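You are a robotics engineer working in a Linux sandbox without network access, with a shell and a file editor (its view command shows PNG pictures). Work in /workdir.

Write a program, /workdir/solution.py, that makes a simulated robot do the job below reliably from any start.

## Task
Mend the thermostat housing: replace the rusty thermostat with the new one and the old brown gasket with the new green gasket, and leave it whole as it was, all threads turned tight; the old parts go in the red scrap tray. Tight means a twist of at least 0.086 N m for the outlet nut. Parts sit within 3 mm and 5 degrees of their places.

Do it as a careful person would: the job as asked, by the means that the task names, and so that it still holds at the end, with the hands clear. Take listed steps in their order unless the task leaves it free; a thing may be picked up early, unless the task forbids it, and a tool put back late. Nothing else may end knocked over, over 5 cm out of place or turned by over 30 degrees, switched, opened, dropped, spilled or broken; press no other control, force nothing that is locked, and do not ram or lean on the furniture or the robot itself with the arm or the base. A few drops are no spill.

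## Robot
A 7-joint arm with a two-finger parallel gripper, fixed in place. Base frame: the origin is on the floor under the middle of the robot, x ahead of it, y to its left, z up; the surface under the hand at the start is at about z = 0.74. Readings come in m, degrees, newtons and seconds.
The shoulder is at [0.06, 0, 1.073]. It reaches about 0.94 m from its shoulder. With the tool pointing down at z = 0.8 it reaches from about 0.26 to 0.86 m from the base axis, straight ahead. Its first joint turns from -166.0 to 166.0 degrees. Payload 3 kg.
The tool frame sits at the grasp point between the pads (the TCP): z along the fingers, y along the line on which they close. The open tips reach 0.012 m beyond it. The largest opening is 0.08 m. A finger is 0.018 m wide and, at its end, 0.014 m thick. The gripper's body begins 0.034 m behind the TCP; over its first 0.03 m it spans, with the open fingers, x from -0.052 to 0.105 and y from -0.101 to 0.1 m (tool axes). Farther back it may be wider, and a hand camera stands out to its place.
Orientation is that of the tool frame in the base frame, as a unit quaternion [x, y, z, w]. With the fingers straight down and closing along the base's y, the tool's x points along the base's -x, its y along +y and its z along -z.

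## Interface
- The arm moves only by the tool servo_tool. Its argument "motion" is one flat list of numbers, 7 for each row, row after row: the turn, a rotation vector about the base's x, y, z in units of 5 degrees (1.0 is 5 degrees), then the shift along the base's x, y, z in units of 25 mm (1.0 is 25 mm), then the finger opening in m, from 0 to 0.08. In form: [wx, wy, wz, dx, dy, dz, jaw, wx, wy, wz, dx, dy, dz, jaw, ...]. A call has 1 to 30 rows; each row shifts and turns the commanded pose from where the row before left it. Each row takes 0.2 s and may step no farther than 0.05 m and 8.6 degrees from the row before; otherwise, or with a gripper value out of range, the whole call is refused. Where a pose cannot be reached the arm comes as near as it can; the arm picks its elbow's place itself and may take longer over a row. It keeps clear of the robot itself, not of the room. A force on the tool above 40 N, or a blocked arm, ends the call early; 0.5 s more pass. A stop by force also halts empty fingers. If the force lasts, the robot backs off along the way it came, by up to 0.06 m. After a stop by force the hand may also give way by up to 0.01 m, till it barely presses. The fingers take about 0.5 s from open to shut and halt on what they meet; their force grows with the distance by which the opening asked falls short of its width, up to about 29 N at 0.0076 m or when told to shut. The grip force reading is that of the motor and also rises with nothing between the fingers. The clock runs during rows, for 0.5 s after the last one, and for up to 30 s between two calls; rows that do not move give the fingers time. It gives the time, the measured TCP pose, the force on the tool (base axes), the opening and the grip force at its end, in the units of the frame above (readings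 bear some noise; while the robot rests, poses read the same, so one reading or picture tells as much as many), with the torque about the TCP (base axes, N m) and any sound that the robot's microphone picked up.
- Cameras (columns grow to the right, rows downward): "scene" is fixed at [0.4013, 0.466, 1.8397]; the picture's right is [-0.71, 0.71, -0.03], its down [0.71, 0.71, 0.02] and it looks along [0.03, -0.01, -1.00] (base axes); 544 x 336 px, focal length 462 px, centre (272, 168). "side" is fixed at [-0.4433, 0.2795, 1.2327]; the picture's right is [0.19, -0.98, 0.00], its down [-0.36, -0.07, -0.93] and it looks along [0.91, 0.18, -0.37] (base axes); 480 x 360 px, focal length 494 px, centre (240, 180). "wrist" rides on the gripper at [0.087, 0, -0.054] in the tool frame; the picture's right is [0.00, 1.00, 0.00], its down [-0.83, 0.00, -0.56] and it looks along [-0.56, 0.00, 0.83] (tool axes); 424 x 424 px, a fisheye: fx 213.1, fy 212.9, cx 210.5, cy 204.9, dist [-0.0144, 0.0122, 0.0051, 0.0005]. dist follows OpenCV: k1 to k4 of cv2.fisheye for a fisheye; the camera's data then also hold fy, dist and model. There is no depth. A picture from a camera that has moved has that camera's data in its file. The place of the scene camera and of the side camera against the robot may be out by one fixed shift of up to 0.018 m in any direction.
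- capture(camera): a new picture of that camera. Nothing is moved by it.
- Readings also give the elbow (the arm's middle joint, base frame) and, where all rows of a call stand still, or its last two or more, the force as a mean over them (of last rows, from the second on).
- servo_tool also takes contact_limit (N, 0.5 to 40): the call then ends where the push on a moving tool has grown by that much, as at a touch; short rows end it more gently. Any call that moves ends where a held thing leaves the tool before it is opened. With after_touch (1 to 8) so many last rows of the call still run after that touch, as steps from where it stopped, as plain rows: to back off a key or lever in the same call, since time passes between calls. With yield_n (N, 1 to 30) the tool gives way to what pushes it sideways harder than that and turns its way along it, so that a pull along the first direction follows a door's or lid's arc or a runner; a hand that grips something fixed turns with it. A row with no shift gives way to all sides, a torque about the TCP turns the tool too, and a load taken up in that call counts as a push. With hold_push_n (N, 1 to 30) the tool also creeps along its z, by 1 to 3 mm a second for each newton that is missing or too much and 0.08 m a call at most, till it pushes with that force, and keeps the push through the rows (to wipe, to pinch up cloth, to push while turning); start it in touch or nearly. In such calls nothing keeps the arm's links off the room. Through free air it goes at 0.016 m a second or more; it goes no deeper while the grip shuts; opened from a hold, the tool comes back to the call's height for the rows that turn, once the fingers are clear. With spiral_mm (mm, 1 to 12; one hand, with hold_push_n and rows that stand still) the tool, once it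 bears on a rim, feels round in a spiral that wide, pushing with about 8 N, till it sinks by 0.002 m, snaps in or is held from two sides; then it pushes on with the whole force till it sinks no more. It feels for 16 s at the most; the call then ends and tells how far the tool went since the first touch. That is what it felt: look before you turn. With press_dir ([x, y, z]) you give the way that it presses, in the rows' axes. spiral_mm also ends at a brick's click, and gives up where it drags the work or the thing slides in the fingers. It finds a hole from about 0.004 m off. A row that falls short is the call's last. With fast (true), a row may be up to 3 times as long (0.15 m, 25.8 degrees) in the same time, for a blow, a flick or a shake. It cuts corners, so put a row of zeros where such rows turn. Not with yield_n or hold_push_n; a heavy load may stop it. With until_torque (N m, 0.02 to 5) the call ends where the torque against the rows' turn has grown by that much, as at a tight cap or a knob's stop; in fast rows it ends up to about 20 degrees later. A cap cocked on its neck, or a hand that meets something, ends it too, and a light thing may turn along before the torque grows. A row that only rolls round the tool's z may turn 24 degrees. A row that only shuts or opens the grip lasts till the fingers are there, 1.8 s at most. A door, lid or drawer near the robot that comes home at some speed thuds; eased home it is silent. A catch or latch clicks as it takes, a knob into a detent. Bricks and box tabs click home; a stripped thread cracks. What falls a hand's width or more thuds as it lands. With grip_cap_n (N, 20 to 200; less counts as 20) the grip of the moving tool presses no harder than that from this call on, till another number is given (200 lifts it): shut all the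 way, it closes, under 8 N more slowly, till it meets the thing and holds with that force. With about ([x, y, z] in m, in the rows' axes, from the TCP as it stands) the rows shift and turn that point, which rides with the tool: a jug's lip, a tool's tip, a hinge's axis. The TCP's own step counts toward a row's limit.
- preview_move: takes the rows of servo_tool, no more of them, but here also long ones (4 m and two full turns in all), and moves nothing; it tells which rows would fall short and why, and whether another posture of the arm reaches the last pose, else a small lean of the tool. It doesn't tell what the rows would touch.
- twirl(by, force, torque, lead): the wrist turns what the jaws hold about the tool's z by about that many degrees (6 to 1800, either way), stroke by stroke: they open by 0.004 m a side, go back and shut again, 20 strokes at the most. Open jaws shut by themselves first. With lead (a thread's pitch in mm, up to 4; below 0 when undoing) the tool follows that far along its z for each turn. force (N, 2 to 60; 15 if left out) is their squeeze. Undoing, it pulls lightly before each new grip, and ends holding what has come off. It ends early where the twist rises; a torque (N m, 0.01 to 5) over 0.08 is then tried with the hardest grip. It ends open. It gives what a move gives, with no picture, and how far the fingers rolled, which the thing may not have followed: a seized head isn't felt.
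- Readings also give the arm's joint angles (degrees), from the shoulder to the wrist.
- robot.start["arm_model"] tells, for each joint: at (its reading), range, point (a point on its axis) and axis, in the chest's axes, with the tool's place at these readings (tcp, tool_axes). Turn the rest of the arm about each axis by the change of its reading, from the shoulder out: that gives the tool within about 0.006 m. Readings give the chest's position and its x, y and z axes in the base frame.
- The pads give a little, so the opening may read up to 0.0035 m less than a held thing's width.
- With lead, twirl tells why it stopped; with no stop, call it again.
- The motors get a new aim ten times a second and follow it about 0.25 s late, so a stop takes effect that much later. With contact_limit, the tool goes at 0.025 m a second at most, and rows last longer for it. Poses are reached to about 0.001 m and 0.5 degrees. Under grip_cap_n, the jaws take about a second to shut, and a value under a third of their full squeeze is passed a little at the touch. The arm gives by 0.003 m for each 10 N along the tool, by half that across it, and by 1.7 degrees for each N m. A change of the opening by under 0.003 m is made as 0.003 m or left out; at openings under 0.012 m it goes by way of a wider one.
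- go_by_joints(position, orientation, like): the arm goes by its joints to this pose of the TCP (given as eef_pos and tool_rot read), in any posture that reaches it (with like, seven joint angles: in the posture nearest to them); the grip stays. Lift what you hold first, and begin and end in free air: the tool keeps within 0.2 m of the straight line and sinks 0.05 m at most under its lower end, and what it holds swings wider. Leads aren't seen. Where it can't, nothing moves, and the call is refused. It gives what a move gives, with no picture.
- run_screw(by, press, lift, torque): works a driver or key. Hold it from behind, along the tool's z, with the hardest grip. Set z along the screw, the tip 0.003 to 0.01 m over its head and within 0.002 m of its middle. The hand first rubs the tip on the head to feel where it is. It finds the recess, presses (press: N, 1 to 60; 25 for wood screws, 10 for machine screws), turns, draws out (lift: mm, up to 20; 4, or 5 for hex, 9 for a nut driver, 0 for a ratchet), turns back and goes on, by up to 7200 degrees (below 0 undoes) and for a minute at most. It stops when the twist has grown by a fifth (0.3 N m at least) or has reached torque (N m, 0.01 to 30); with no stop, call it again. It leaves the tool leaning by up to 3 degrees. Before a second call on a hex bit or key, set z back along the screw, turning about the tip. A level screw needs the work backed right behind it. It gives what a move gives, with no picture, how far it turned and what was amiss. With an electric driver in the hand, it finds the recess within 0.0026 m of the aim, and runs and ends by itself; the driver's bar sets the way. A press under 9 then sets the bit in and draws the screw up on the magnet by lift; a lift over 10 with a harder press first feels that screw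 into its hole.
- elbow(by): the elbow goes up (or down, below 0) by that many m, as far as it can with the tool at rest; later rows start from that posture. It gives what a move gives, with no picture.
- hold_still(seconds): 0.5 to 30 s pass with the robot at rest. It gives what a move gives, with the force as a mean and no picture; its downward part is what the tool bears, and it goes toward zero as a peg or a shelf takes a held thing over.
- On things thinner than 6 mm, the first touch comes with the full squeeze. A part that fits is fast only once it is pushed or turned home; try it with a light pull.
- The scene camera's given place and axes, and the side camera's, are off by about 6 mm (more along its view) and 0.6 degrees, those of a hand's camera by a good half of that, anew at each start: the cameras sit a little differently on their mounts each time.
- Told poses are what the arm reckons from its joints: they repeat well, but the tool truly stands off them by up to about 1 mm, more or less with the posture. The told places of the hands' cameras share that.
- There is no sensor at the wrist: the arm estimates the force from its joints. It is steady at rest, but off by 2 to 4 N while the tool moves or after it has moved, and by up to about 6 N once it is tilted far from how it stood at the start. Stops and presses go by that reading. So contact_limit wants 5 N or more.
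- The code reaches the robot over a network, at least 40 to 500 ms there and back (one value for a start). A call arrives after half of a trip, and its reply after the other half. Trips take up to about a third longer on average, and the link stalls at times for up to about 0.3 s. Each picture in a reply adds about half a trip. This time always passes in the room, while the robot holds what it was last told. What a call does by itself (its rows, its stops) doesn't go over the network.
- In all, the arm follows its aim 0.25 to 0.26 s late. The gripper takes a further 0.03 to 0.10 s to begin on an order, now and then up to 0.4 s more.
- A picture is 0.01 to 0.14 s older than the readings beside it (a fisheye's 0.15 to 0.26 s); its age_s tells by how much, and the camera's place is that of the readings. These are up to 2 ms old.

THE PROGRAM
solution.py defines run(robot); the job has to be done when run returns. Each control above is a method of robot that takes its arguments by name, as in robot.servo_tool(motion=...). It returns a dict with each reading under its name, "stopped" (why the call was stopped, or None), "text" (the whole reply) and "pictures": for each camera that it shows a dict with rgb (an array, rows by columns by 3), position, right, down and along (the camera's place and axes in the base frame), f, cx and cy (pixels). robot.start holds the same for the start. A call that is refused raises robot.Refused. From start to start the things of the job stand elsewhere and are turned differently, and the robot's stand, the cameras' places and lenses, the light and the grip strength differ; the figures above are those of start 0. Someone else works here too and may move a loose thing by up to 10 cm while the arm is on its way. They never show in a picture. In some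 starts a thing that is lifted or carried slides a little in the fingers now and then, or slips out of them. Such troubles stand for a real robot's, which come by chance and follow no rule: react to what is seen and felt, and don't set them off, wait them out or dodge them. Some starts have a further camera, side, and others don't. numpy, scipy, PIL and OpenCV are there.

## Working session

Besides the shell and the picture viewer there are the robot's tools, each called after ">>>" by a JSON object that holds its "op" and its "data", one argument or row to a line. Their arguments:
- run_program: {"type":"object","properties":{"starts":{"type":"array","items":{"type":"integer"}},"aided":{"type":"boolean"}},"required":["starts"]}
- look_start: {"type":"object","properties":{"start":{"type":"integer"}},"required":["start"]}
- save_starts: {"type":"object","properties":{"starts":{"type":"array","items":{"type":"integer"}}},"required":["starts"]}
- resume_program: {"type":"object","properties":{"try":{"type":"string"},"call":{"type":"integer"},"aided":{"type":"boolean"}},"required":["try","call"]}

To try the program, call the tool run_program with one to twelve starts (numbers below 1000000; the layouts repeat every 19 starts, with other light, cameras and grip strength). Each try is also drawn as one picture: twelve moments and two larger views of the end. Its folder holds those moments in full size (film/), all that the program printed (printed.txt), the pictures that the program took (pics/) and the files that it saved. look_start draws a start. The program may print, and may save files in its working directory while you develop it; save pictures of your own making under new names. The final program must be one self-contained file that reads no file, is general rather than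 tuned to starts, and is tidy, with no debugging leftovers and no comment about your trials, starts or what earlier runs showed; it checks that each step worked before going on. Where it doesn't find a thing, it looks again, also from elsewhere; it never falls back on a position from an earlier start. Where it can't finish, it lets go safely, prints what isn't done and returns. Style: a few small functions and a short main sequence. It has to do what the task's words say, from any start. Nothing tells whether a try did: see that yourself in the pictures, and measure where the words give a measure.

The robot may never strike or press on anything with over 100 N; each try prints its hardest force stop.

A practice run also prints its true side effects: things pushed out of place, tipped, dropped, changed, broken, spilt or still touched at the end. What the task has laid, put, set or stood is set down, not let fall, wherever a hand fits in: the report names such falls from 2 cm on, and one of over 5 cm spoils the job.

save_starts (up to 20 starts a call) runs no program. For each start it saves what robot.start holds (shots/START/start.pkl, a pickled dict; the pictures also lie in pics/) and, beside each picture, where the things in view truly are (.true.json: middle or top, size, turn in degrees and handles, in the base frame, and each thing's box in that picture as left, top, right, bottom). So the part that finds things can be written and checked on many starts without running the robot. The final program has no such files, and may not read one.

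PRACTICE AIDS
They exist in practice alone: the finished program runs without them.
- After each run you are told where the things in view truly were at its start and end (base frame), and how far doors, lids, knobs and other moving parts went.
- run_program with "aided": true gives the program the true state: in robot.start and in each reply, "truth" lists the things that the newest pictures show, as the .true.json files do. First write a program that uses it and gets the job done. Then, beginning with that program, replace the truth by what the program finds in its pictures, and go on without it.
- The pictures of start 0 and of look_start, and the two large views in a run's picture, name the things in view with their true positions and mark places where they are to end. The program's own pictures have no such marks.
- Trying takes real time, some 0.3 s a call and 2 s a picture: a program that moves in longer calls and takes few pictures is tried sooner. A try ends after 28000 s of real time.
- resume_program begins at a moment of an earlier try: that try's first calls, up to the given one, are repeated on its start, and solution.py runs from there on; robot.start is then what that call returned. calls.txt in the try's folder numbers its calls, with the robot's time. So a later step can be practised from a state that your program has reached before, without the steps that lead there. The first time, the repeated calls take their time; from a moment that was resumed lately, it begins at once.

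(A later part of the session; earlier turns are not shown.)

```bash
cd /workdir; ls -la src dev; wc -l src/*.py; cat src/a_geom.py src/b_vision.py
```

```text
dev:
total 76
drwxr-xr-x  2 agent agent 4096 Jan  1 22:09 .
drwxr-xr-x 10 agent agent 4096 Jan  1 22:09 ..
-rw-r--r--  1 agent agent 3477 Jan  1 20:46 base.py
-rwxr-xr-x  1 agent agent  173 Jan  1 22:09 build.sh
-rw-r--r--  1 agent agent 1562 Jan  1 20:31 e1.py
-rw-r--r--  1 agent agent 2964 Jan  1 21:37 e10.py
-rw-r--r--  1 agent agent 1518 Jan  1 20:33 e2.py
-rw-r--r--  1 agent agent  666 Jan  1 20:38 e3.py
-rw-r--r--  1 agent agent 1243 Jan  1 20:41 e4.py
-rw-r--r--  1 agent agent 3299 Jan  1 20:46 e5.py
-rw-r--r--  1 agent agent  763 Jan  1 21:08 e6.py
-rw-r--r--  1 agent agent 3962 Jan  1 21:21 e7.py
-rw-r--r--  1 agent agent 1144 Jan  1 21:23 e8.py
-rw-r--r--  1 agent agent  794 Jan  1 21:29 e9.py
-rw-r--r--  1 agent agent 3787 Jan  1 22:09 hook.py
-rw-r--r--  1 agent agent  867 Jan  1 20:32 mont.py
-rw-r--r--  1 agent agent  186 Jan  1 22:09 s1.py
-rw-r--r--  1 agent agent 4720 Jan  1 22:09 vt.py

src:
total 64
drwxr-xr-x  2 agent agent  4096 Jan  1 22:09 .
drwxr-xr-x 10 agent agent  4096 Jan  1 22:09 ..
-rw-r--r--  1 agent agent  4414 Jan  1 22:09 a_geom.py
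-rw-r--r--  1 agent agent 11208 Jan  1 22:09 b_vision.py
-rw-r--r--  1 agent agent  7497 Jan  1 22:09 c_shapes.py
-rw-r--r--  1 agent agent  5365 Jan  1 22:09 d_arm.py
-rw-r--r--  1 agent agent 17300 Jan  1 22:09 e_bench.py
  121 src/a_geom.py
  212 src/b_vision.py
  121 src/c_shapes.py
  123 src/d_arm.py
  324 src/e_bench.py
  901 total
import itertools

import cv2
import numpy as np
from scipy import ndimage
from scipy.spatial import ConvexHull, cKDTree
from scipy.spatial.transform import Rotation as Rot

MM = 0.001
UP = np.array([0.0, 0.0, 1.0])


# ---------------------------------------------------------------- geometry

def frame(xyz=(0, 0, 0), yaw=0.0, pitch=0.0, spin=0.0):
    """A pose (4 x 4): turned by yaw about z, by pitch about the new y and by spin about the new z."""
    pose = np.eye(4)
    pose[:3, :3] = Rot.from_euler('ZYZ', [yaw, pitch, spin], degrees=True).as_matrix()
    pose[:3, 3] = xyz
    return pose


def nudged(pose, by):
    """The pose shifted by by[:3] and turned about its own origin by by[3:] (degrees), in outer axes."""
    out = pose.copy()
    out[:3, :3] = cv2.Rodrigues(np.radians(by[3:6]))[0] @ pose[:3, :3]
    out[:3, 3] += by[:3]
    return out


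def raised(pose, height):
    out = pose.copy()
    out[2, 3] += height
    return out


def inverse(pose):
    out = np.eye(4)
    out[:3, :3], out[:3, 3] = pose[:3, :3].T, -pose[:3, 3] @ pose[:3, :3]
    return out


def apply(pose, points):
    return np.asarray(points) @ pose[:3, :3].T + pose[:3, 3]


def unit(vectors):
    return vectors / np.maximum(np.linalg.norm(vectors, axis=-1, keepdims=True), 1e-12)


def bearing(vector):
    return np.degrees(np.arctan2(vector[1], vector[0]))


def heading(degrees):
    return np.array([np.cos(np.radians(degrees)), np.sin(np.radians(degrees)), 0.0])


def wrap(angle, period=360.0):
    return (angle + period / 2) % period - period / 2


def tilt(pose):
    return np.degrees(np.arccos(np.clip(pose[2, 2], -1, 1)))


def apart(one, other):
    """The distance between the origins of two poses."""
    return np.linalg.norm(one[:3, 3] - other[:3, 3])


def lathe(*profile, at=(0, 0), sides=32):
    """Points on circles, each given as (radius, height) in mm."""
    turn = np.arange(sides) * 2 * np.pi / sides
    return MM * np.vstack([np.c_[at[0] + r * np.cos(turn), at[1] + r * np.sin(turn), np.full(sides, z)]
                           for r, z in profile])


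def box(xs, ys, zs):
    return MM * np.array([(x, y, z) for x in xs for y in ys for z in zs], float)


class Solid:
    """A convex body, given by points that span it."""

    def __init__(self, *points):
        self.points = np.vstack(points)
        flat = np.linalg.matrix_rank(self.points - self.points[0], tol=1e-7) < 3
        self.planes = None if flat else np.unique(ConvexHull(self.points).equations.round(6), axis=0)
        self.middle = (self.points.min(axis=0) + self.points.max(axis=0)) / 2
        self.radius = np.linalg.norm(self.points - self.middle, axis=1).max()

    def distance(self, points):
        """How far outside the body each point lies (a lower bound near its corners)."""
        return (points @ self.planes[:, :3].T + self.planes[:, 3]).max(axis=1)

    def entry(self, eye, points):
        """Where the ray from the eye through each point enters the body, as a share of the way to that point."""
        if self.planes is None:
            return np.full(len(points), np.inf)
        start = self.planes[:, :3] @ eye + self.planes[:, 3] + 0.05 * MM
        slope = (points - eye) @ self.planes[:, :3].T
        where = -start / np.where(np.abs(slope) < 1e-12, 1e-12, slope)
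        enter = np.where(slope < 0, where, 0).max(axis=1)
        return np.where(enter < np.where(slope >= 0, where, np.inf).min(axis=1), enter, np.inf)

    def rim(self, eye, spacing):
        """Points round the body's outline as seen from the eye, and the way it runs at each."""
        look = unit(self.middle - eye)
        across = unit(np.cross(look, np.eye(3)[np.abs(look).argmin()]))
        rays = self.points - eye
        flat = np.c_[rays @ across, rays @ np.cross(look, across)] / np.maximum(rays @ look, 1e-4)[:, None]
        corners = self.points[cv2.convexHull(flat.astype(np.float32), returnPoints=False)[:, 0]]
        sides = np.roll(corners, -1, axis=0) - corners
        sights = unit(corners - eye)
        ends = np.r_[0, np.cumsum(np.linalg.norm(np.roll(sights, -1, axis=0) - sights, axis=1))]
        count = max(int(ends[-1] / spacing), 8)
        marks = (np.arange(count) + 0.5) * ends[-1] / count
        side = np.searchsorted(ends, marks) - 1
        points = corners[side] + sides[side] * ((marks - ends[side]) / np.diff(ends)[side])[:, None]
        return points, unit(sides[side])


# ---------------------------------------------------------------- pictures

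class View:
    """A picture with its camera. Colours are held as shares of the table's colour."""

    def __init__(self, picture, mount=np.zeros(6), fingers=()):
        rgb = picture['rgb'].astype(np.float32)
        self.colour = rgb / table_colour(rgb)
        self.told = np.eye(4)
        self.told[:3, :3] = Rot.from_matrix(np.c_[picture['right'], picture['down'], picture['along']]).as_matrix()
        self.told[:3, 3] = picture['position']
        self.focal = np.array([picture['f'], picture.get('fy', picture['f'])])
        self.centre = np.array([picture['cx'], picture['cy']])
        self.dist = np.array(picture['dist'], float) if picture.get('model') == 'fisheye' else None
        self.pose = self.mounted(mount)
        self.fingers = fingers

    def mounted(self, mount):
        return self.told @ nudged(np.eye(4), mount)

    def pixels(self, points):
        """Where points given in the camera's frame show in the picture."""
        if self.dist is None:
            return self.centre + self.focal * points[:, :2] / np.maximum(points[:, 2:], 1e-6)
        radius = np.maximum(np.hypot(points[:, 0], points[:, 1]), 1e-12)
        angle = np.minimum(np.arctan2(radius, points[:, 2]), 1.6)
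        bent = angle * np.polyval([*self.dist[::-1], 1.0], angle ** 2)
        return self.centre + self.focal * points[:, :2] * (bent / radius)[:, None]

    def project(self, points):
        return self.pixels(apply(inverse(self.pose), points))

    def on_level(self, pixel, height):
        """The point at that height which shows at this pixel."""
        flat = (np.asarray(pixel, float) - self.centre) / self.focal
        if self.dist is not None:
            flat = cv2.fisheye.undistortPoints(flat[None, None], np.eye(3), self.dist)[0, 0]
        ray = self.pose[:3, :3] @ [*flat, 1.0]
        return self.pose[:3, 3] + ray * (height - self.pose[2, 3]) / min(ray[2], -1e-3)

    def shows(self, pixels):
        """Whether pixels lie in the picture, inside the lens's circle and clear of the hand's body."""
        inside = ((pixels > 3) & (pixels < np.array(self.colour.shape[1::-1]) - 4)).all(axis=-1)
        if self.dist is None:
            return inside
        across, down = np.moveaxis(pixels - self.centre, -1, 0)
        return inside & (np.hypot(across, down) < 218) & (down < 146 - across ** 2 / 900)

    def blocked(self, points, screens=()):
        """For each point, the share of the way from the camera at which a finger or a screen is first met."""
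        first = np.full(len(points), np.inf)
        for body, pose in [*self.fingers, *screens]:
            local = inverse(pose)
            first = np.minimum(first, body.entry(apply(local, self.pose[:3, 3]), apply(local, points)))
        return first

    def sample(self, pixels):
        spots = pixels.reshape(-1, 2).T[::-1]
        layers = [ndimage.map_coordinates(self.colour[..., i], spots, order=1, mode='nearest') for i in range(3)]
        return np.stack(layers, axis=-1).reshape(*pixels.shape[:-1], 3)

    def mask(self, test):
        """The pixels whose brightness, blueness and greenness (both against red) pass the test."""
        red, green, blue = np.moveaxis(cv2.GaussianBlur(self.colour, (0, 0), 1.0), 2, 0)
        light = (red + green + blue) / 3 + 0.01
        grid = np.dstack(np.meshgrid(np.arange(light.shape[1]), np.arange(light.shape[0])))
        return test(light, (blue - red) / light, (green - red) / light) & self.shows(grid)


def table_colour(rgb):
    """The colour of the lit table, whose tint is the commonest among the bright and faintly warm ones."""
    pixels = cv2.blur(rgb, (5, 5))[::3, ::3].reshape(-1, 3) + 1
    tint = np.log(pixels[:, [0, 2]] / pixels[:, 1:2])
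    near = (pixels.sum(axis=1) > 180) & (np.abs(tint[:, 0]) < 0.2) & (np.abs(tint[:, 1] + 0.22) < 0.25)
    if near.sum() < 100:
        return np.percentile(pixels, 75, axis=0)
    for _ in range(3):
        off = np.linalg.norm(tint - np.median(tint[near], axis=0), axis=1)
        near &= off <= np.percentile(off[near], 70)
    return np.percentile(pixels[near], 70, axis=0)


class Outline:
    """Solids whose common outline shows as a step in `shade`, a mix of red, green and blue that is higher inside.

    Solids without a shade show no useful edge; they only hide others.
    """

    def __init__(self, shade, *solids):
        self.shade, self.solids = shade, solids


def edge_points(view, shape, to_camera, screens=()):
    """Points on a shape's outlines: in its frame, in the picture, their outward normals and shades.

    Only those that show are given; the last value counts the hidden ones too.
    """
    eye = inverse(to_camera)[:3, 3]
    found = []
    for outline in shape:
        if outline.shade is None:
            continue
        for solid in outline.solids:
            rim, way = solid.rim(eye, 2.5 / view.focal[0])
            keep = np.ones(len(rim), bool)
            for other in shape:
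                for body in other.solids:
                    if body is not solid:
                        keep &= body.entry(eye, rim) > (9 if other is outline else 0.99)
            found.append(np.c_[rim, way, np.tile(outline.shade, (len(rim), 1))][keep])
    points, ways, shades = np.hsplit(np.vstack(found), 3)
    seen = apply(to_camera, points)
    pixels = view.pixels(seen)
    way = unit(view.pixels(apply(to_camera, points + 1e-5 * ways)) - pixels)
    shown = view.shows(pixels) & (view.blocked(apply(view.pose, seen), screens) > 0.97)
    return points[shown], pixels[shown], np.c_[way[:, 1], -way[:, 0]][shown], shades[shown], len(shown)


def find_edges(view, pixels, normals, shades, reach):
    """How far outward of each pixel the step in shade lies, and how far that finding can be trusted (0 to 1)."""
    offsets = np.arange(-reach - 3, reach + 3.1, 0.5)
    line = (view.sample(pixels[:, None] + offsets[:, None] * normals[:, None]) * shades[:, None]).sum(axis=2)
    slope = -7 * ndimage.gaussian_filter1d(line, 1.6, axis=1, order=1)[:, 5:-5]
    offsets = offsets[5:-5]
    peak = np.zeros(slope.shape, bool)
    peak[:, 1:-1] = (slope[:, 1:-1] >= slope[:, :-2]) & (slope[:, 1:-1] > slope[:, 2:])
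    best = np.where(peak, slope * np.exp(-0.5 * (offsets / reach) ** 2), -9).argmax(axis=1).clip(1, len(offsets) - 2)
    rows = np.arange(len(best))
    left, top, right = slope[rows, best - 1], slope[rows, best], slope[rows, best + 1]
    fine = (0.25 * (left - right) / np.minimum(left - 2 * top + right, -1e-9)).clip(-0.25, 0.25)
    return offsets[best] + fine, np.where(peak[rows, best], (top - 0.08) / 0.2, 0).clip(0, 1)


def fit_edges(sights, spread, reaches=(8, 5, 3, 2, 2)):
    """Find the numbers that lay shapes on their edges in pictures.

    A sight is (view, shape, function from the numbers to the shape's pose in the camera, screens).
    `spread` tells how far from zero each number is likely to be. Returns the numbers and the match:
    the share of the visible outline that lies on an edge.
    """
    spread = np.asarray(spread, float)
    free = np.flatnonzero(spread)
    numbers = np.zeros(len(spread))
    for reach in reaches:
        marks, trust, whole = [], [], 0
        for view, shape, place, screens in sights:
            points, pixels, normals, shades, count = edge_points(view, shape, place(numbers), screens)
            offset, sure = find_edges(view, pixels, normals, shades, reach)
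            marks.append((view, place, points, pixels + offset[:, None] * normals, normals))
            trust.extend(sure)
            whole += count

        def misses(trial):
            return np.concatenate([((view.pixels(apply(place(trial), points)) - edges) * normals).sum(axis=1)
                                   for view, place, points, edges, normals in marks])

        miss = misses(numbers)
        slopes = 1e3 * np.stack([misses(numbers + 1e-3 * np.diag(spread)[i]) - miss for i in free], axis=1)
        step = np.zeros(len(free))
        for width in np.geomspace(reach, max(reach / 4, 0.8), 5):
            weight = trust / (1 + ((miss + slopes @ step) / width) ** 2) ** 2 / max(reach / 2, 1) ** 2
            step = -np.linalg.solve(slopes.T @ (slopes * weight[:, None]) + np.eye(len(free)),
                                    slopes.T @ (weight * miss) + numbers[free] / spread[free])
        numbers[free] += step * spread[free]
    return numbers, (trust * np.exp(-0.5 * (miss + slopes @ step) ** 2)).sum() / max(len(miss) + 3, 0.6 * whole)


def track(shape, pose, views, spread, screens=(), reaches=(8, 5, 3, 2, 2)):
    """Move a pose, by about `spread` (three in mm, three in degrees), onto the shape's edges in the views."""
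    sights = [(view, shape, lambda by, seen=inverse(view.pose): seen @ nudged(pose, by), screens) for view in views]
    by, match = fit_edges(sights, np.multiply(spread, [MM, MM, MM, 1, 1, 1]), reaches)
    return nudged(pose, by), match


def blobs(thing, view, level):
    """The middles of the patches that have the thing's colour and could be the thing by their size."""
    mask = cv2.morphologyEx(view.mask(thing.colour).astype(np.uint8), cv2.MORPH_CLOSE, np.ones((3, 3)))
    _, _, stats, middles = cv2.connectedComponentsWithStats(mask)
    for (_, _, width, height, area), middle in zip(stats[1:], middles[1:]):
        point = view.on_level(middle, level)
        size = thing.radius * view.focal[0] / np.linalg.norm(point - view.pose[:3, 3])
        if area > max(0.12 * size ** 2, 5) and 0.5 * size < max(width, height) < 5 * size:
            yield middle


def guesses(thing, view, pixel, level, yaw=0.0):
    """For each way in which the thing can lie on that level, the pose near the pixel that suits the picture best."""
    centre = view.on_level(pixel, level + thing.middle[2])
    size = thing.radius * view.focal[0] / np.linalg.norm(centre - view.pose[:3, 3])
    blur = max(0.05 * size, 1.0)
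    smooth = cv2.GaussianBlur(view.colour, (0, 0), blur)
    slopes = -3 * blur * np.stack([np.gradient(smooth, axis=1), np.gradient(smooth, axis=0)], axis=-1)
    steps = np.arange(-0.6 * size, 0.6 * size, 1.3 * blur)
    shifts = np.dstack(np.meshgrid(steps, steps)).reshape(-1, 2)
    for poses in thing.lies:
        best = (0.0, None)
        for turned in poses:
            pose = frame(yaw=yaw) @ turned
            height = level + apply(pose, thing.middle)[2]
            pose[:3, 3] += view.on_level(pixel, height) - apply(pose, thing.middle)
            _, pixels, normals, shades, _ = edge_points(view, thing.shape, inverse(view.pose) @ pose)
            some = slice(None, None, len(pixels) // 60 + 1)
            spots = np.rint(pixels[some, None] + shifts).astype(int).clip(0, np.array(smooth.shape[1::-1]) - 1)
            steps_up = np.einsum('psca,pc,pa->ps', slopes[spots[..., 1], spots[..., 0]], shades[some], normals[some])
            score = steps_up.clip(0, 0.5).sum(axis=0) / (len(spots) + 5)
            if score.max() > best[0]:
                pose[:3, 3] += view.on_level(pixel + shifts[score.argmax()], height) - apply(pose, thing.middle)
                best = (score.max(), pose)
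        if best[0] > 0.1:
            yield best[1]
```

```bash
cd /workdir; cat src/c_shapes.py src/d_arm.py
```

```text
# ---------------------------------------------------------------- the things
# Sizes are in mm. A thing's frame has its origin in the middle of its underside and z up when it stands as it
# should. On the housing x points away from the gasket's tab and y along the line through the studs.

DARK, BROWN, GREY = np.array([-0.7, -0.7, -0.7]), np.array([-1.8, -0.2, -0.2]), np.array([-2.2, -0.6, 1.0])
GREEN, BLUE, RED = np.array([-2.5, 2.5, 0.0]), np.array([-2.0, 0.0, 2.0]), np.array([2.0, -2.0, 0.0])
STUD_Y, STUD_TOP, FLANGE_TOP = 52, 94, 70
LEANS = 20  # degrees of tilt up to which a thing counts as standing


class Thing:
    """What a thing looks like, the room it takes, and the ways it can lie, each as (pitch, spins, yaws).

    It looks the same when turned by `period`, and counts as found where its outline matches better than `sure`.
    """

    def __init__(self, name, shape, colour, ways, bulk=None, period=180, sure=0.55):
        self.name, self.shape, self.colour, self.period, self.sure = name, shape, colour, period, sure
        self.bulk = bulk or [solid for outline in shape for solid in outline.solids if solid.planes is not None]
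        self.points = np.vstack([solid.points for solid in self.bulk])
        self.middle = (self.points.min(axis=0) + self.points.max(axis=0)) / 2
        self.radius = np.abs(self.points - self.middle).max()
        self.lies = [[self.resting(frame(yaw=yaw, pitch=pitch, spin=spin), 0.0) for yaw in yaws for spin in spins]
                     for pitch, spins, yaws in ways]

    def foot(self, pose):
        """The height of the thing's lowest point."""
        return apply(pose, self.points)[:, 2].min()

    def resting(self, pose, level):
        return raised(pose, level - self.foot(pose))


def flange(low, high):
    return Solid(lathe((36, low), (36, high)), *[lathe((12, low), (12, high), at=(0, y)) for y in (STUD_Y, -STUD_Y)])


def pipe(radius, length, height, yaw):
    return Solid(apply(frame((0, 0, height * MM), yaw, 90), lathe((radius, 0), (radius, length), sides=12)))


def gasket(name, shade, colour):
    holes = [lathe((24.6, 2))] + [lathe((4.6, 2), at=(0, y)) for y in (STUD_Y, -STUD_Y)]
    sheet = Outline(shade, flange(1, 2.6), Solid(box((-57, -30), (-8.7, 8.7), (1, 2.6))),
                    Solid(box((-57, -54.3), (-8.7, 8.7), (0, 17.5))))
    return Thing(name, [sheet, *[Outline(-shade, Solid(hole)) for hole in holes]], colour,
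                 [(0, [0], range(0, 360, 8)), (-170.5, [0], range(0, 360, 8))], period=360, sure=0.45)


def thermostat(name, new):
    ring = Solid(lathe((25.8, 26.8), (26.8, 27.8), (26.8, 29.7), (25.8, 30.7)))
    cage = Solid(lathe((6, 0), (13, 4), (17, 26), sides=12))
    valve = Solid(lathe((17.3, 30.8), (16, 34.4)))
    bridge = [Solid(box((s * 22, s * 20.5), (-6, 6), [31]), box((s * 9.5, s * 8), (-6, 6), [51])) for s in (1, -1)]
    bridge.append(Solid(box((-9.5, 9.5), (-6, 6), (49.5, 51))))
    if new:
        return Thing(name, [Outline(DARK, ring), Outline(-BLUE, valve), Outline(0.8 * BLUE, *bridge), Outline(None, cage)],
                     lambda light, blue, green: ((light < 0.45) | (blue < -0.3) | (blue > 0.05)) & (blue < 0.4) & (np.abs(green) < 0.45),
                     [(0, [0], range(0, 180, 12)), (61, [0, 60, 120], range(0, 360, 15))], sure=0.5)
    return Thing(name, [Outline(BROWN, ring), Outline(None, cage, Solid(lathe((14, 31), (6, 50), sides=12)))], is_brown,
                 [(0, [0], [0]), (61, [0], range(0, 360, 15))], [ring, cage, *bridge])


def nut(name):
    body = Outline(DARK, Solid(lathe((8.3, 0), (8.3, 1.6), sides=24)), Solid(lathe((7.4, 0), (7.4, 11.8), sides=6)))
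    return Thing(name, [body], lambda light, blue, green: (light < 0.24) & (np.abs(blue) < 0.6),
                 [(0, [0], range(0, 60, 12)), (100, [30], range(0, 360, 15)), (180, [0], range(0, 60, 12))], period=60)


def is_brown(light, blue, green):
    return (light < 0.48) & (green > -0.7) & (blue + green < -0.2)


def is_green(light, blue, green):
    return (green > 0.4) & (green > blue)


def is_table(light, blue, green):
    return (light > 0.4) & (blue < 0.04) & (blue > -0.17) & (np.abs(green + 0.04) < 0.09)


PLATE = Solid(box((-59.2, 59.2), (-84, 84), (0, 6.9)))
BOLTS = [Solid(lathe((8, 6.9), (8, 7.7), (6, 12.5), at=(x, y), sides=20)) for x in (46.9, -46.9) for y in (71.8, -71.8)]
CASTING = [flange(7, 14), Solid(lathe((31, 14), (31, 60), sides=16)), flange(60, FLANGE_TOP), pipe(16, 80, 38, 0),
           pipe(7, 58, 36, -135), pipe(8, 62, 36, 135),
           *[Solid(lathe((4, FLANGE_TOP), (4, STUD_TOP), at=(0, y), sides=12)) for y in (STUD_Y, -STUD_Y)]]
HOUSING = Thing('housing', [Outline(BLUE, PLATE), *[Outline(-BLUE, bolt) for bolt in BOLTS], Outline(None, *CASTING)],
                lambda light, blue, green: (blue > 0.55) & (blue > green + 0.3), [(0, [0], range(0, 180, 8))])
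OUTLET = Thing('water outlet',
               [Outline(GREY, flange(0, 10.2), Solid(lathe((26.3, 10), (26.3, 24), (17, 34.4))),
                        Solid(lathe((17, 34), (17, 70))), Solid(lathe((17, 64.3), (18.5, 70), (17, 74)))),
                Outline(DARK, Solid(lathe((13.2, 74.1))))],
               lambda light, blue, green: (light < 0.85) & (light > 0.25) & (blue > 0.05) & (blue < 0.4) & (np.abs(green) < 0.15),
               [(0, [0], range(0, 180, 8)), (106, [-25, 0, 25], range(0, 360, 10))])
OLD_GASKET, NEW_GASKET = gasket('old gasket', BROWN, is_brown), gasket('new gasket', GREEN, is_green)
OLD_THERMOSTAT, NEW_THERMOSTAT = thermostat('rusty thermostat', False), thermostat('new thermostat', True)
NUTS = {1: nut('left nut'), -1: nut('right nut')}
TRAY = Thing('scrap tray', [Outline(RED, Solid(*[lathe((10, 0), (10, 30), at=(x, y), sides=12) for x in (70, -70) for y in (100, -100)]))],
             lambda light, blue, green: (green < -0.9) & (blue < -0.9), [(0, [0], range(0, 180, 8))],
             [Solid(box((-80, 80), (-110, 110), (0, 4)))]
             + [Solid(box((s * 74, s * 80), (-110, 110), (0, 30))) for s in (1, -1)]
             + [Solid(box((-80, 80), (s * 104, s * 110), (0, 30))) for s in (1, -1)])
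REST = Thing('thermostat rest', [Outline(-BLUE, Solid(box((-35, 35), (-35, 35), (0, 32)))), Outline(DARK, Solid(lathe((20, 32.1))))],
             lambda light, blue, green: (blue < -0.3) & (green > -0.45), [(0, [0], range(0, 90, 8))])
LEAFLET = Thing('leaflet', [Outline(None, Solid(box((0, 193), (-210, 210), [0]), box([135], (-210, 210), [265])))], None, [])

SEATS = {OLD_THERMOSTAT: frame((0, 0, 0.040), 90), NEW_THERMOSTAT: frame((0, 0, 0.040), 90),
         OLD_GASKET: frame((0, 0, 0.070)), NEW_GASKET: frame((0, 0, 0.070)), OUTLET: frame((0, 0, 0.073)),
         **{part: frame((0, side * STUD_Y * MM, 0.083)) for side, part in NUTS.items()}}

# The hand in the tool's frame; a finger's y counts from the face of its pad.
PAD = [Outline(DARK, Solid(box((-10, 10), (0.1, 8.7), (-4.5, 8.3))))]
FINGER = [Solid(box((-9, 9), (0, 14), (-7, 12))), Solid(box((-10, 10), (7, 15), [-5]), box((-10, 10), (17, 28), (-24, -35)))]
FINGER_SHADOW = [Solid(box((-11, 11), (-1, 15), (-6, 10))), FINGER[1]]
HAND = [Solid(box((-18, 18), (-101, 101), [-34]), box((-32, 32), (-104, 104), (-50, -110))),
        Solid(box((-53, -20), (-35, 35), (-44, -100))),
        Solid(box([105], (-23, 23), [-41]), box([69], (-23, 23), [-65]), box((83, 120), (-23, 23), [-85]), box([119], (-23, 23), [-61])),
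        Solid(box((20, 90), (-20, 20), (-72, -110))),
        Solid(lathe((55, -110), (65, -280), sides=12))]


# ---------------------------------------------------------------- the arm

class Mishap(Exception):
    """A step went wrong in a way that another try may mend."""


class Stuck(Exception):
    """The job cannot be finished."""


def hand_at(xyz, yaw, pitch=0.0):
    """The tool's pose with the fingers down. At yaw 0 they close along y; pitch lifts the camera's side."""
    return frame(xyz, yaw, 180 + pitch)


def fingers(hand, gap, solids):
    return [(solid, hand @ frame(yaw=yaw) @ frame((0, gap / 2, 0))) for yaw in (0, 180) for solid in solids]


class Arm:
    """Moves the tool to poses, and keeps track of the commanded pose and of the grip."""

    def __init__(self, robot):
        self.robot, self.read = robot, robot.start
        self.shoulder = np.add(robot.start['chest position'], robot.start['arm_model']['point'][1])
        self.aim, self.jaw, self.held_width = self.pose, 0.08, 0.0

    @property
    def pose(self):
        pose = frame(self.read['eef_pos'])
        pose[:3, :3] = Rot.from_quat(self.read['tool_rot']).as_matrix()
        return pose

    @property
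    def gap(self):
        return self.read['finger_gap']

    def twist(self, hand):
        """The hand's yaw against the line from the shoulder, counted the way the last joint turns."""
        return wrap(bearing(hand[:3, 1]) - 90 - bearing(hand[:3, 3] - self.shoulder) - 30) + 30

    def reaches(self, hand):
        """Whether the arm can take this pose with some stretch and some turn of the wrist to spare."""
        wrist = hand[:3, 3] - 0.207 * hand[:3, 2] - self.shoulder
        along = wrist @ hand[:3, 2]
        stretch = np.hypot(np.sqrt(wrist @ wrist - along ** 2) - 0.088, along)
        return 0.25 < stretch < 0.703 and np.hypot(*hand[:2, 3]) > 0.3 and -112 < self.twist(hand) < 192

    def between(self, start, goal, step, turn):
        """Poses from start to goal, which they include, at most a step and a turn apart."""
        yaws = [self.twist(hand) + bearing(hand[:3, 3] - self.shoulder) for hand in (start, goal)]
        first, last = [Rot.from_matrix((frame(yaw=-yaw) @ hand)[:3, :3]) for yaw, hand in zip(yaws, (start, goal))]
        lean = (last * first.inv()).as_rotvec(degrees=True)
        count = max(apart(start, goal) / step, np.linalg.norm(lean + (yaws[1] - yaws[0]) * UP) / turn, 0.5)
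        poses = []
        for share in np.linspace(0, 1, int(np.ceil(count)) + 1):
            pose = frame(start[:3, 3] + share * (goal - start)[:3, 3], yaws[0] + share * (yaws[1] - yaws[0]))
            pose[:3, :3] = pose[:3, :3] @ (Rot.from_rotvec(share * lean, degrees=True) * first).as_matrix()
            poses.append(pose)
        return poses

    def row(self, start, goal, share=1.0):
        turn = Rot.from_matrix(goal[:3, :3] @ start[:3, :3].T).as_rotvec(degrees=True)
        return [*(share * turn / 5), *(share * (goal - start)[:3, 3] / 0.025), self.jaw]

    def rows(self, goal=None, jaw=None, step=0.03, turn=7.5):
        """The rows that lead on from the commanded pose to the goal."""
        self.jaw = self.jaw if jaw is None else jaw
        poses = self.between(self.aim, self.aim if goal is None else goal, step, turn)
        self.aim = poses[-1]
        return [self.row(start, end) for start, end in zip(poses, poses[1:])]

    def run(self, rows, **options):
        """Run rows. Returns whether they ended at a touch; any other stop, or a lost part, is a mishap."""
        for first in range(0, len(rows), 30):
            motion = [float(number) for row in rows[first:first + 30] for number in row]
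            self.read = self.robot.servo_tool(motion=motion, **options)
            if self.read['stopped']:
                self.aim = self.pose
                break
        self.check_grip()
        if self.read['stopped'] and 'contact_limit' not in options:
            raise Mishap(self.read['stopped'])
        return bool(self.read['stopped'])

    def check_grip(self):
        if self.gap < self.held_width / 2:
            self.held_width = 0.0
            raise Mishap('the part slipped out of the fingers')

    def move(self, goal=None, jaw=None, **pace):
        self.run(self.rows(goal, jaw, **pace))

    def touch(self, goal, step=0.0015):
        """Go slowly toward the goal. Returns whether something was met on the way."""
        return self.run(self.rows(goal, step=step), contact_limit=6)

    def correction(self):
        """A row that takes up most of the gap between the measured and the wanted pose."""
        if apart(self.pose, self.aim) > 0.015:
            self.aim = self.pose
            raise Mishap('the arm fell short of its goal')
        return [self.row(self.pose, self.aim, 0.8)]

    def settle(self):
        """Bring the free hand exactly to the wanted pose."""
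        for _ in range(4):
            error = np.array(self.row(self.pose, self.aim))
            if np.abs(error[:3]).max() * 5 < 0.25 and np.abs(error[3:6]).max() * 0.025 < 0.3 * MM:
                break
            self.run(self.correction())

    def release(self, opening):
        self.held_width = 0.0
        self.move(jaw=opening)

    def picture(self):
        """A picture from the hand, taken once the arm has come to rest."""
        self.read = self.robot.hold_still(seconds=0.5)
        self.check_grip()
        return self.robot.capture(camera='wrist')['pictures']['wrist']
```

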